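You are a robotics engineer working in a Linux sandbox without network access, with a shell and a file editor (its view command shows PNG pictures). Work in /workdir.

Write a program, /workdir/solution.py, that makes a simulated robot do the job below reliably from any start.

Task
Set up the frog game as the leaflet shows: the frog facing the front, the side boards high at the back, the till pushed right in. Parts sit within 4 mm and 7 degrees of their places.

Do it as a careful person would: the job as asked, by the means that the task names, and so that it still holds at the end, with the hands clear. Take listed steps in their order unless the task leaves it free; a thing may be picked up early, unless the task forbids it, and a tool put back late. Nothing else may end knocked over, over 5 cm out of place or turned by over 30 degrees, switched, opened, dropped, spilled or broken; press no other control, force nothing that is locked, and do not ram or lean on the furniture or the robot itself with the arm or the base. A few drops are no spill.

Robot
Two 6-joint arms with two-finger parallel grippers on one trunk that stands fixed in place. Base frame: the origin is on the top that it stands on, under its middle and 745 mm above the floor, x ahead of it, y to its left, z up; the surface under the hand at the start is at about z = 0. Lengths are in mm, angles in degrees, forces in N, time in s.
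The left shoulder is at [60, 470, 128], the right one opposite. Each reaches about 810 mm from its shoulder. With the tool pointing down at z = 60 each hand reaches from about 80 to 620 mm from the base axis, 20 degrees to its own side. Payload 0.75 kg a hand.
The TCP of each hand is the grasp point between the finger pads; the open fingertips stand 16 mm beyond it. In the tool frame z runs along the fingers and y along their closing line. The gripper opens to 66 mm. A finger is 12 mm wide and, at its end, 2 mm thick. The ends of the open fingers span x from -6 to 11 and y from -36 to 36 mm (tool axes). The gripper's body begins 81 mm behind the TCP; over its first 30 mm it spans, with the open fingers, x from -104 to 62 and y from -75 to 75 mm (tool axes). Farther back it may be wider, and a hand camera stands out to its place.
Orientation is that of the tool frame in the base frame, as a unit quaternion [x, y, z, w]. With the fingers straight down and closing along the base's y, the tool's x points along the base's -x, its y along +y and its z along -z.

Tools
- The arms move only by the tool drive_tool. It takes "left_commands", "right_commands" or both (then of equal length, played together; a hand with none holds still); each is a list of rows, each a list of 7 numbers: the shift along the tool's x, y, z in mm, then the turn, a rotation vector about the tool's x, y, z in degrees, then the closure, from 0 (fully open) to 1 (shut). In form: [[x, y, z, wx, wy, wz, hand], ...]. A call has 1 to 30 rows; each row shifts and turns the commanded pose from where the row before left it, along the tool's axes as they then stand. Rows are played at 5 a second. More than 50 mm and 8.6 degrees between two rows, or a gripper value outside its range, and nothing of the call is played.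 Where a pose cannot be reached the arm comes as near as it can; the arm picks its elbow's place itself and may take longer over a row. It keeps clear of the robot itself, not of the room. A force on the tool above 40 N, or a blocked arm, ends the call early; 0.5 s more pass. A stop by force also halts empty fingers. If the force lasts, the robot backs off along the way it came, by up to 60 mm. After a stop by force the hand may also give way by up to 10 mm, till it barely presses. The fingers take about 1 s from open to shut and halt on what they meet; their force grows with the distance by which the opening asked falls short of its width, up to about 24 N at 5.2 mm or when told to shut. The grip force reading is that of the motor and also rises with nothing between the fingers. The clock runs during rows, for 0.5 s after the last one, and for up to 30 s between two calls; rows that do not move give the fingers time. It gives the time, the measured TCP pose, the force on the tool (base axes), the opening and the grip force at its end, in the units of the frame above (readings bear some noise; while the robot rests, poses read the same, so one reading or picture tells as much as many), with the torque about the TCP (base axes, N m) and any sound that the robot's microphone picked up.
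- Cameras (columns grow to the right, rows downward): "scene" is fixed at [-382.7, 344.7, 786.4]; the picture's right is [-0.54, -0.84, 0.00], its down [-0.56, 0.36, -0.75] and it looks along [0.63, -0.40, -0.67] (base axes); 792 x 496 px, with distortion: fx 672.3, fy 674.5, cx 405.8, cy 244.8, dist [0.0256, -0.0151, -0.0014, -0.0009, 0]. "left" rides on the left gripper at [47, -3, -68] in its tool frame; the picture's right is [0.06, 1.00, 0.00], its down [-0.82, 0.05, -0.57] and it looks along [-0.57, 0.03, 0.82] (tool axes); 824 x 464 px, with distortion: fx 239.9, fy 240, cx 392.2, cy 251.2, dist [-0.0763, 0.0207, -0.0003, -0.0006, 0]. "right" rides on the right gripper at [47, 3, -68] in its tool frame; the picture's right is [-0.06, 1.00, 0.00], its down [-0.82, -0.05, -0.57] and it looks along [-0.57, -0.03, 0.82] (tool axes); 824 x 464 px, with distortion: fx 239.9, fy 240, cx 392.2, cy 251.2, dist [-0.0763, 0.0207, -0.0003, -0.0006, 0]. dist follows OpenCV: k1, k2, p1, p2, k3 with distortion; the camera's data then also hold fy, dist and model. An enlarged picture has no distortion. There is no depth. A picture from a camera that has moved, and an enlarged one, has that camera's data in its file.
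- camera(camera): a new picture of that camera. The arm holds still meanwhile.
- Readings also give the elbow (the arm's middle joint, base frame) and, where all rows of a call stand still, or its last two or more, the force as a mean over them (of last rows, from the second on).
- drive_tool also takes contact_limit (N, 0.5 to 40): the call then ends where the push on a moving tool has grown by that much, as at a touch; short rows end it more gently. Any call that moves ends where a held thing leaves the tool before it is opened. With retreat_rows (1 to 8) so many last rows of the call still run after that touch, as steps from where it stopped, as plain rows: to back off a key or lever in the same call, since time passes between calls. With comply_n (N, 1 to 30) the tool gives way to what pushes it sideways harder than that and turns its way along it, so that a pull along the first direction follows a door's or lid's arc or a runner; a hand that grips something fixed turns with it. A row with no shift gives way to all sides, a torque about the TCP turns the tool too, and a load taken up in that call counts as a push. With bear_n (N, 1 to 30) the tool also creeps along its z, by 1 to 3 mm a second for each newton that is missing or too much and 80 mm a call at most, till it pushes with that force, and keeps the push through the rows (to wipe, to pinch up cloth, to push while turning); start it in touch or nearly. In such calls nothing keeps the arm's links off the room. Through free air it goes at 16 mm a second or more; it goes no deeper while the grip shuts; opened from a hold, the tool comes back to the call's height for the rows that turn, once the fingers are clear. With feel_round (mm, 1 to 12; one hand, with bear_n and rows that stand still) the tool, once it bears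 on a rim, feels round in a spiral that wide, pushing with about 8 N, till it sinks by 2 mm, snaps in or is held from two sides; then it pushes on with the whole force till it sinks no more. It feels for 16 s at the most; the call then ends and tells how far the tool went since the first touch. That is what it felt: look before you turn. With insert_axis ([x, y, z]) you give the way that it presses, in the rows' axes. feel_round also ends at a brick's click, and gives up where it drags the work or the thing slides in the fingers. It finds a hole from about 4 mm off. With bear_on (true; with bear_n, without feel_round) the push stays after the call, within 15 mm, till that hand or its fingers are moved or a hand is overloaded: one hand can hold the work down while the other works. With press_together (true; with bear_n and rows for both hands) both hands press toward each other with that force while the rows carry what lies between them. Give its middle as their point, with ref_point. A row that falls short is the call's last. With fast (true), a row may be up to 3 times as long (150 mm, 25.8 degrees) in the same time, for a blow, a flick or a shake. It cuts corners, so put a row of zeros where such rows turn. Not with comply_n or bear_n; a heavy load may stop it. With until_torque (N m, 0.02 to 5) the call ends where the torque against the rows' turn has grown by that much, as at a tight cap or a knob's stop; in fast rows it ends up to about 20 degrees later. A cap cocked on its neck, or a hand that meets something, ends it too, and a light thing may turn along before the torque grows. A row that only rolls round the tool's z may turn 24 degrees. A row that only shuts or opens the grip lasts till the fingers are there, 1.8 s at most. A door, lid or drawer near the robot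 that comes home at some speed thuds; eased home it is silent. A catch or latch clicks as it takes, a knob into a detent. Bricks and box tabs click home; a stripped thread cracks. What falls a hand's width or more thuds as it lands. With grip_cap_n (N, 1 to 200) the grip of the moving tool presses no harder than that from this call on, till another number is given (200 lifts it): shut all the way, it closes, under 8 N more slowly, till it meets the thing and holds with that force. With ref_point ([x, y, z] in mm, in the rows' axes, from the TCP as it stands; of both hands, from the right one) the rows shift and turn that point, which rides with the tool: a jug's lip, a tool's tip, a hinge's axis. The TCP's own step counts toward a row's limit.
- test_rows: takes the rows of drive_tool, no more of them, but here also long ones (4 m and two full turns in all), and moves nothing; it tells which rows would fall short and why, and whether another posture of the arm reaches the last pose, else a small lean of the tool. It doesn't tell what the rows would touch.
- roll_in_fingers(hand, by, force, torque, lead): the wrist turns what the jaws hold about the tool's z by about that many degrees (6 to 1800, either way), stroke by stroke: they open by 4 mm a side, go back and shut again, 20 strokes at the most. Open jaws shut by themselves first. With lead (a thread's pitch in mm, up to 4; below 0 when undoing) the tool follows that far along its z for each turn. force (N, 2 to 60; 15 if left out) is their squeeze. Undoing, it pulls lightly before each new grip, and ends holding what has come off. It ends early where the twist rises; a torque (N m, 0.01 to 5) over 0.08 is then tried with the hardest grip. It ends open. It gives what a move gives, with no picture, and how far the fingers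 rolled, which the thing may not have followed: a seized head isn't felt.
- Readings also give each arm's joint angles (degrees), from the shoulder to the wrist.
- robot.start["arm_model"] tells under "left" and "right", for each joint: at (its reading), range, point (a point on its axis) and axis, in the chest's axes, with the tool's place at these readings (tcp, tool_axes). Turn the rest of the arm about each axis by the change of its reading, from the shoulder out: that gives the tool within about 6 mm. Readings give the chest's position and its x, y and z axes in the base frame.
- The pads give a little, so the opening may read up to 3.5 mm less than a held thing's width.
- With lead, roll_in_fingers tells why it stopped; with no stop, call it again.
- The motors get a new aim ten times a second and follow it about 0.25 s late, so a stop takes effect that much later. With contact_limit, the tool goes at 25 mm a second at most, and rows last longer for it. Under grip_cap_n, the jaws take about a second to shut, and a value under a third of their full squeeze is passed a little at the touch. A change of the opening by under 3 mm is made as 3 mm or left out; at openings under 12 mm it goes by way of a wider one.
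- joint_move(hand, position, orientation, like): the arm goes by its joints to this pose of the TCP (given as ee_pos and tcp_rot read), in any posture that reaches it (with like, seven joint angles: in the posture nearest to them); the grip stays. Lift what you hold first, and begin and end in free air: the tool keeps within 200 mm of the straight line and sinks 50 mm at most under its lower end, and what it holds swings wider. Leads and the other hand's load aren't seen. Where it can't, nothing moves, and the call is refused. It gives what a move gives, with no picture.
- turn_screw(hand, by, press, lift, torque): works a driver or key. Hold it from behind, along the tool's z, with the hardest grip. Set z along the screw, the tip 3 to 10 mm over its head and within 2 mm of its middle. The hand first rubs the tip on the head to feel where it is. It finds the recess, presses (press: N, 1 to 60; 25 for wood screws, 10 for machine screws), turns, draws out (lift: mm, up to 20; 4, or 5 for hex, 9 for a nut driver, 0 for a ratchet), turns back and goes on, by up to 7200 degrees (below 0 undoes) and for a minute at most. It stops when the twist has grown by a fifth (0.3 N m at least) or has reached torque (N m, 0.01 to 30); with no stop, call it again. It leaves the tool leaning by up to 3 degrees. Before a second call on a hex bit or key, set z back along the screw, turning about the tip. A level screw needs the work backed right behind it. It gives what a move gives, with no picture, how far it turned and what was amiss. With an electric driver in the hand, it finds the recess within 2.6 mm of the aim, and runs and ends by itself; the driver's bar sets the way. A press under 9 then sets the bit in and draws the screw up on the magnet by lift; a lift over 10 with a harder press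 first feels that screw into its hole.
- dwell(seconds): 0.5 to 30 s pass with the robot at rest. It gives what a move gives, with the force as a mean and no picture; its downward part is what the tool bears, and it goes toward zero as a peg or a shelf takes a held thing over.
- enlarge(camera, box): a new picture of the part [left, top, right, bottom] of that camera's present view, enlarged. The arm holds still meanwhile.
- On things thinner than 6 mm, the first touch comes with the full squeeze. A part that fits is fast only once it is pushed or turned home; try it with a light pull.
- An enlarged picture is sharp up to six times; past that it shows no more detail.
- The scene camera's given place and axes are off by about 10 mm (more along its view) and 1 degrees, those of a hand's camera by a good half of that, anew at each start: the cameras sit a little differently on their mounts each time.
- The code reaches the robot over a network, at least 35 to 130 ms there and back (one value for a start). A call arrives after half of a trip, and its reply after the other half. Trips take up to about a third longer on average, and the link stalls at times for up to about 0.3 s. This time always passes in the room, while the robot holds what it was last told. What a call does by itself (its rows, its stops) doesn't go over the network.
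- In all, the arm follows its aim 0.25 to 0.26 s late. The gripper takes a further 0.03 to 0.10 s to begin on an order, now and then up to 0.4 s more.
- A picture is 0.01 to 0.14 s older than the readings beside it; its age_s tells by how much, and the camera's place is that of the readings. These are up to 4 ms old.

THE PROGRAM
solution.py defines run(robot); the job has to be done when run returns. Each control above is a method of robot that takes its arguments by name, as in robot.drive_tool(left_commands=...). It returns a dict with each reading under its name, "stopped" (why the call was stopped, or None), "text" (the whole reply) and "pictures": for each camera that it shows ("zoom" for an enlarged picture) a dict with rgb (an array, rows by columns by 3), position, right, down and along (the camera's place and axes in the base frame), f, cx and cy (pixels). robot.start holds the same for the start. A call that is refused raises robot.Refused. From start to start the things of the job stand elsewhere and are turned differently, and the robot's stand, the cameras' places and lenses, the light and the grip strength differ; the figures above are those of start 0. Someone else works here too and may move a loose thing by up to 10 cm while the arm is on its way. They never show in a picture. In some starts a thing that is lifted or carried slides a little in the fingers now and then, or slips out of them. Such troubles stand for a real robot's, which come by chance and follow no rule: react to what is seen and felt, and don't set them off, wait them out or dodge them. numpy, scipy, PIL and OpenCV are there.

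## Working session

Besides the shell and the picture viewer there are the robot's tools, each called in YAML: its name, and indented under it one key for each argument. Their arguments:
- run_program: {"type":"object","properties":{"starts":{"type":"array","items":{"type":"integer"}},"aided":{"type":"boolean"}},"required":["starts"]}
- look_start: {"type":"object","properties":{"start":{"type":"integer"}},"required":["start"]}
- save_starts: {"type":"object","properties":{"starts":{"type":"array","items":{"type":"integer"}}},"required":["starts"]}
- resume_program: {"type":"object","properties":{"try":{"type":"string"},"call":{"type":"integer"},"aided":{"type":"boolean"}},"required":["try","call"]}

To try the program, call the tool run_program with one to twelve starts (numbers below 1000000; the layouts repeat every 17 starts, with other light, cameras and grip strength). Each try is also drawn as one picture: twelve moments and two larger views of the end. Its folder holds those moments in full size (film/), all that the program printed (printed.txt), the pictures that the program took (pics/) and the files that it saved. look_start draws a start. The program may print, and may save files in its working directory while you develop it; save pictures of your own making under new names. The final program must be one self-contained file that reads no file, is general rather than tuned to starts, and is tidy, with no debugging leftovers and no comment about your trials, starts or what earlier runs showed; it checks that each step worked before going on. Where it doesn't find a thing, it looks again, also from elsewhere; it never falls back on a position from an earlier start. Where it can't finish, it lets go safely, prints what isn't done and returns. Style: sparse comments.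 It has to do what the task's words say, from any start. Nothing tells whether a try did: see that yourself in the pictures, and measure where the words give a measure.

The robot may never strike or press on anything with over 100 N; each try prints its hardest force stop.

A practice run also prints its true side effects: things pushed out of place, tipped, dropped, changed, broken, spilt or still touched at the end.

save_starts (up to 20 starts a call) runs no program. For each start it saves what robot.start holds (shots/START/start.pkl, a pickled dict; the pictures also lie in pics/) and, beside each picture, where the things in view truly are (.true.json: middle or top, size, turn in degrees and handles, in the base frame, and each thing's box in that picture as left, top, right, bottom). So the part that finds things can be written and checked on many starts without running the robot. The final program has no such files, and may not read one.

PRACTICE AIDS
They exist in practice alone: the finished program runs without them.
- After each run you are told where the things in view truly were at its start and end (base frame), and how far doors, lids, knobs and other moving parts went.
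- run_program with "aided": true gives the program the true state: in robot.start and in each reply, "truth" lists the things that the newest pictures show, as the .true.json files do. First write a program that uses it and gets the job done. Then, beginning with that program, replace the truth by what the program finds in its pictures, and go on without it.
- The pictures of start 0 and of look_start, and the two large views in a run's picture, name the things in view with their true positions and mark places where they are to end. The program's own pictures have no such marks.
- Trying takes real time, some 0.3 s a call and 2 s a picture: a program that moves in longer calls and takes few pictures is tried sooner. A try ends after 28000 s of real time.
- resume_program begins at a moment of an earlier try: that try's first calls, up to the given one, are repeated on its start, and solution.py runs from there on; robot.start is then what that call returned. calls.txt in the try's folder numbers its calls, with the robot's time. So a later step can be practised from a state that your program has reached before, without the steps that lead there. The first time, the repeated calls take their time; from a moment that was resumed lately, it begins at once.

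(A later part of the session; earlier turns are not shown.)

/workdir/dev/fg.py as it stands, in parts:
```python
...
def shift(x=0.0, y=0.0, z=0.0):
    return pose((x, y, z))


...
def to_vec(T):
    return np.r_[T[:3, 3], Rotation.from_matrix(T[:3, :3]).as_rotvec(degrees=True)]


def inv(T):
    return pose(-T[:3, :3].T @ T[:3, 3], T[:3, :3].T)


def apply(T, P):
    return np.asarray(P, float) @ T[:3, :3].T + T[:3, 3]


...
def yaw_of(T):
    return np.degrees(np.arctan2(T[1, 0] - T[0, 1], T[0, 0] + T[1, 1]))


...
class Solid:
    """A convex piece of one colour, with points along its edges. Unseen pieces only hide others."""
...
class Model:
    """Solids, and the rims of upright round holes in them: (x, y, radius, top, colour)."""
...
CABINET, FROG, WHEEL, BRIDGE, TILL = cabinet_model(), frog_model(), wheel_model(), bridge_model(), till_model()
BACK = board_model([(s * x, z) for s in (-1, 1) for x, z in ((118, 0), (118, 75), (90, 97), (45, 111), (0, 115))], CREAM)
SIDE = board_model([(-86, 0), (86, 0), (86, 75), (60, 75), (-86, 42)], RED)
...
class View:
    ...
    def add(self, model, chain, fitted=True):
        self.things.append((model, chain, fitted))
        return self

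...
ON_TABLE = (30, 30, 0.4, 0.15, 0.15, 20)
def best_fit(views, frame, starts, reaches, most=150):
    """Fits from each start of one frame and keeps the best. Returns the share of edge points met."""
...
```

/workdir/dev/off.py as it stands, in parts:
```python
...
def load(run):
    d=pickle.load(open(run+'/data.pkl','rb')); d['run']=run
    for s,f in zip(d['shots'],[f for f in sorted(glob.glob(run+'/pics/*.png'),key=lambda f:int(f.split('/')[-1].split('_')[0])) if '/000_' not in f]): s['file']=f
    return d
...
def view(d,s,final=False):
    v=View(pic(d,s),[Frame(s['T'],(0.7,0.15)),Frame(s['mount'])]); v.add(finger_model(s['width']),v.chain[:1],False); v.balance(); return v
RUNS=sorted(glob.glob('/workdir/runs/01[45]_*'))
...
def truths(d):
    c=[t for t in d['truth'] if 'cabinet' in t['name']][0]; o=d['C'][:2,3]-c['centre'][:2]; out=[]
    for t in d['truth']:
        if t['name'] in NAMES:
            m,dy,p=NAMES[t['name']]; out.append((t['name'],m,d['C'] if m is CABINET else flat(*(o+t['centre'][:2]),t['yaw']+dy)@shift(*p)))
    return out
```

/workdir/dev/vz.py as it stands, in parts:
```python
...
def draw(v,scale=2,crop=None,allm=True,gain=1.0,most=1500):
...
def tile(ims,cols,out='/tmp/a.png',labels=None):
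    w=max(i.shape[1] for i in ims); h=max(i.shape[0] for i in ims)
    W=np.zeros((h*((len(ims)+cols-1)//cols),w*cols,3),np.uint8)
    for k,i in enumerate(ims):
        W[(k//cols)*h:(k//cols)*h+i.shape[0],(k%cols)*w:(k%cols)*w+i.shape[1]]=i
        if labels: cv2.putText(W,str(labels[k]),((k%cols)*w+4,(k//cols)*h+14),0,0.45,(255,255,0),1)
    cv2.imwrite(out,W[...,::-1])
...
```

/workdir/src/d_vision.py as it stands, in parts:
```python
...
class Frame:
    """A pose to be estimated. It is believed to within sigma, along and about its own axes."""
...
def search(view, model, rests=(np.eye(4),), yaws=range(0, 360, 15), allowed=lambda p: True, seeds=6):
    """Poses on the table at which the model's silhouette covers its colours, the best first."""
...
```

View /tmp/a.png

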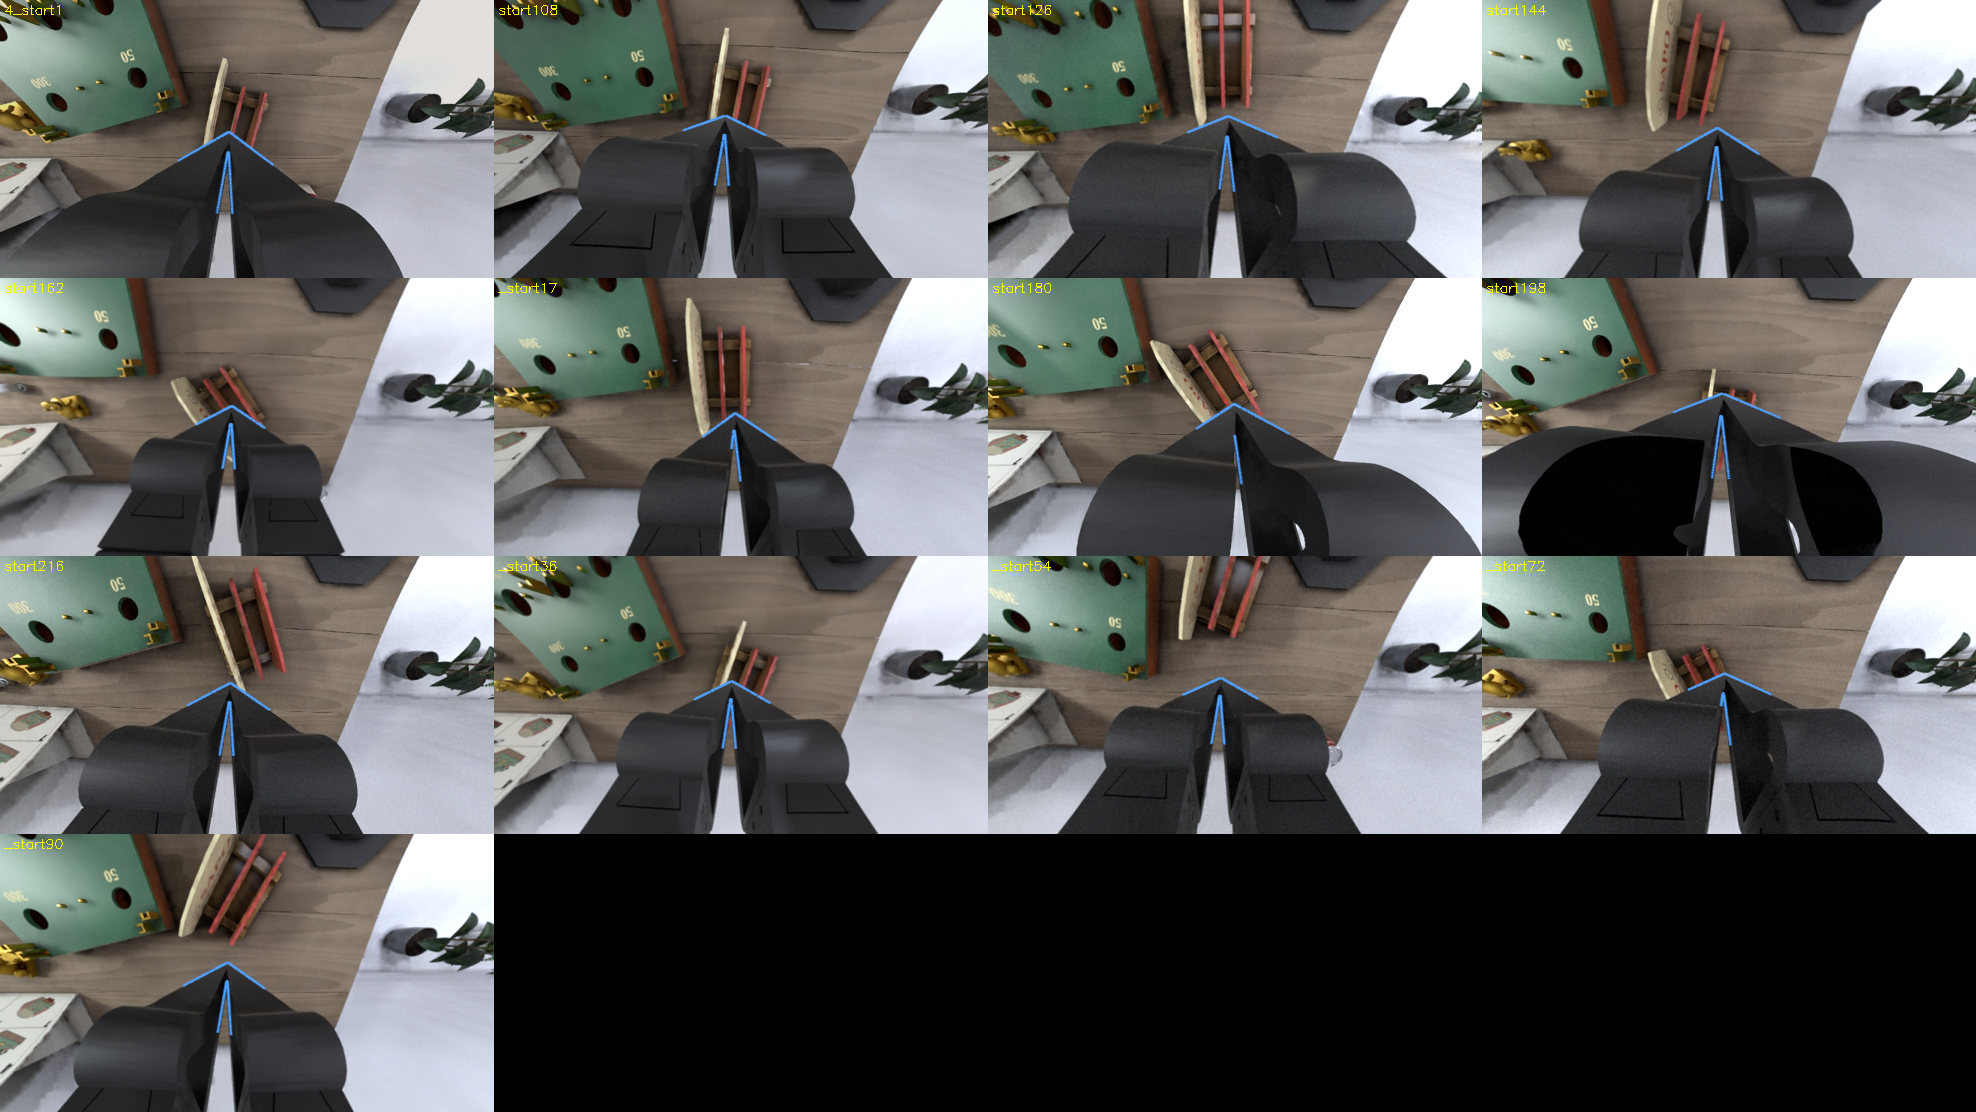

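```bash
cd /workdir && cat > /tmp/w6.py <<'E'
import sys; sys.path.insert(0,'/workdir/dev')
from off import *
import time
def moved(model,T): return [Solid(apply(T,s.points),s.colour) for s in model.solids]
RACK=Model(moved(SIDE,shift(0,0,9))+moved(SIDE,shift(0,42,9))+moved(BACK,shift(0,-42,9)))
ims=[];labs=[]
for r in RUNS:
    d=load(r); T0=[T for n,m,T in truths(d) if m is BACK][0]@shift(0,42,-9)
    print(r[-9:],T0[:2,3].round(),round(yaw_of(T0)),end=' : ')
    for k,s in enumerate([s for s in d['shots'] if s['tag']=='rack']):
        v=view(d,s); v.add(CABINET,[Frame(d['C'])],False); t0=time.time()
        found=search(v,RACK,yaws=range(0,360,10),allowed=lambda p:0<p[0]<600 and 50<p[1]<560,seeds=3)
        res=[]
        for cover,T in found[:5]:
            f=Frame(T,ON_TABLE); v.add(RACK,[f]); met=best_fit([v],f,[T],(14,8,4,3,2),300); v.things.pop(); res.append((cover+2*met,cover,met,f.T))
        if not res: print('none',end=' | '); continue
        b=max(res,key=lambda r:r[0]); print(f'{b[1]:.2f} {b[2]:.2f}',to_vec(inv(T0)@b[3])[[0,1,5]].round(),round(time.time()-t0,1),end=' | ')
        if k==int(sys.argv[1]): v.add(RACK,[Frame(b[3])]); ims.append(draw(v,0.6)); labs.append(r[-8:])
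    print()
tile(ims,4,labels=labs)
E
python /tmp/w6.py 1
```

```text
14_start1 [358. 264.] -14 : 0.22 0.78 [-2.  0.  0.] 0.3 | 0.24 0.90 [-2.  0.  0.] 0.3 | 0.14 0.82 [-2.  0.  0.] 0.3 | 
_start108 [321. 280.] -10 : 0.23 0.87 [-2.  1.  0.] 0.3 | 0.48 0.91 [-1.  0.  0.] 0.3 | 0.32 0.89 [-2.  1.  0.] 0.3 | 
_start126 [227. 255.] 3 : 0.31 0.84 [-1.  1. -1.] 0.3 | 0.41 0.90 [-1.  1. -0.] 0.3 | 0.38 0.85 [-0.  1. -0.] 0.3 | 
_start144 [241. 212.] -14 : 0.38 0.89 [ 2. -2. -0.] 0.3 | 0.22 0.89 [ 3. -1. -0.] 0.5 | 0.37 0.91 [ 2. -1. -0.] 0.4 | 
_start162 [365. 250.] 36 : 0.23 0.78 [2. 1. 0.] 0.3 | 0.25 0.77 [2. 1. 0.] 0.3 | 0.24 0.86 [2. 1. 0.] 0.3 | 
5_start17 [285. 245.] 3 : 0.33 0.88 [ 1.  1. -0.] 0.3 | 0.42 0.92 [ 0.  2. -0.] 0.3 | 0.24 0.77 [ 0.  2. -0.] 0.4 | 
_start180 [312. 246.] 35 : 0.18 0.87 [ 0. -1. -0.] 0.3 | 0.10 0.84 [-0.  0. -0.] 0.3 | 0.15 0.84 [ 1. -0. -0.] 0.3 | 
_start198 [410. 278.] -8 : 0.00 0.00 [ 59. 187.  68.] 0.3 | 0.26 0.75 [-1. -0. -0.] 0.3 | 0.21 0.80 [-0. -0. -0.] 0.3 | 
_start216 [256. 287.] 21 : 0.31 0.80 [-0. -1. -0.] 0.3 | 0.33 0.83 [ 0. -1. -0.] 0.3 | 0.21 0.79 [-0. -1. -0.] 0.3 | 
5_start36 [358. 281.] -20 : 0.17 0.72 [ 2. -0. -0.] 0.3 | 0.32 0.78 [2. 0. 0.] 0.3 | 0.33 0.75 [ 0. -0.  0.] 0.3 | 
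5_start54 [164. 265.] -18 : 0.21 0.92 [ 3.  3. -1.] 0.3 | 0.46 0.83 [ 4.  3. -1.] 0.3 | 0.44 0.85 [ 4.  3. -0.] 0.3 | 
5_start72 [380. 230.] 27 : 0.22 0.76 [-1.  2.  1.] 0.3 | 0.30 0.85 [-1.  2.  1.] 0.3 | 0.48 0.90 [-1.  2.  1.] 0.3 | 
5_start90 [216. 269.] -31 : 0.30 0.89 [-2. -0. -0.] 0.3 | 0.42 0.82 [-2.  1. -0.] 0.3 | 0.40 0.86 [-1.  0. -0.] 0.3 | 
```

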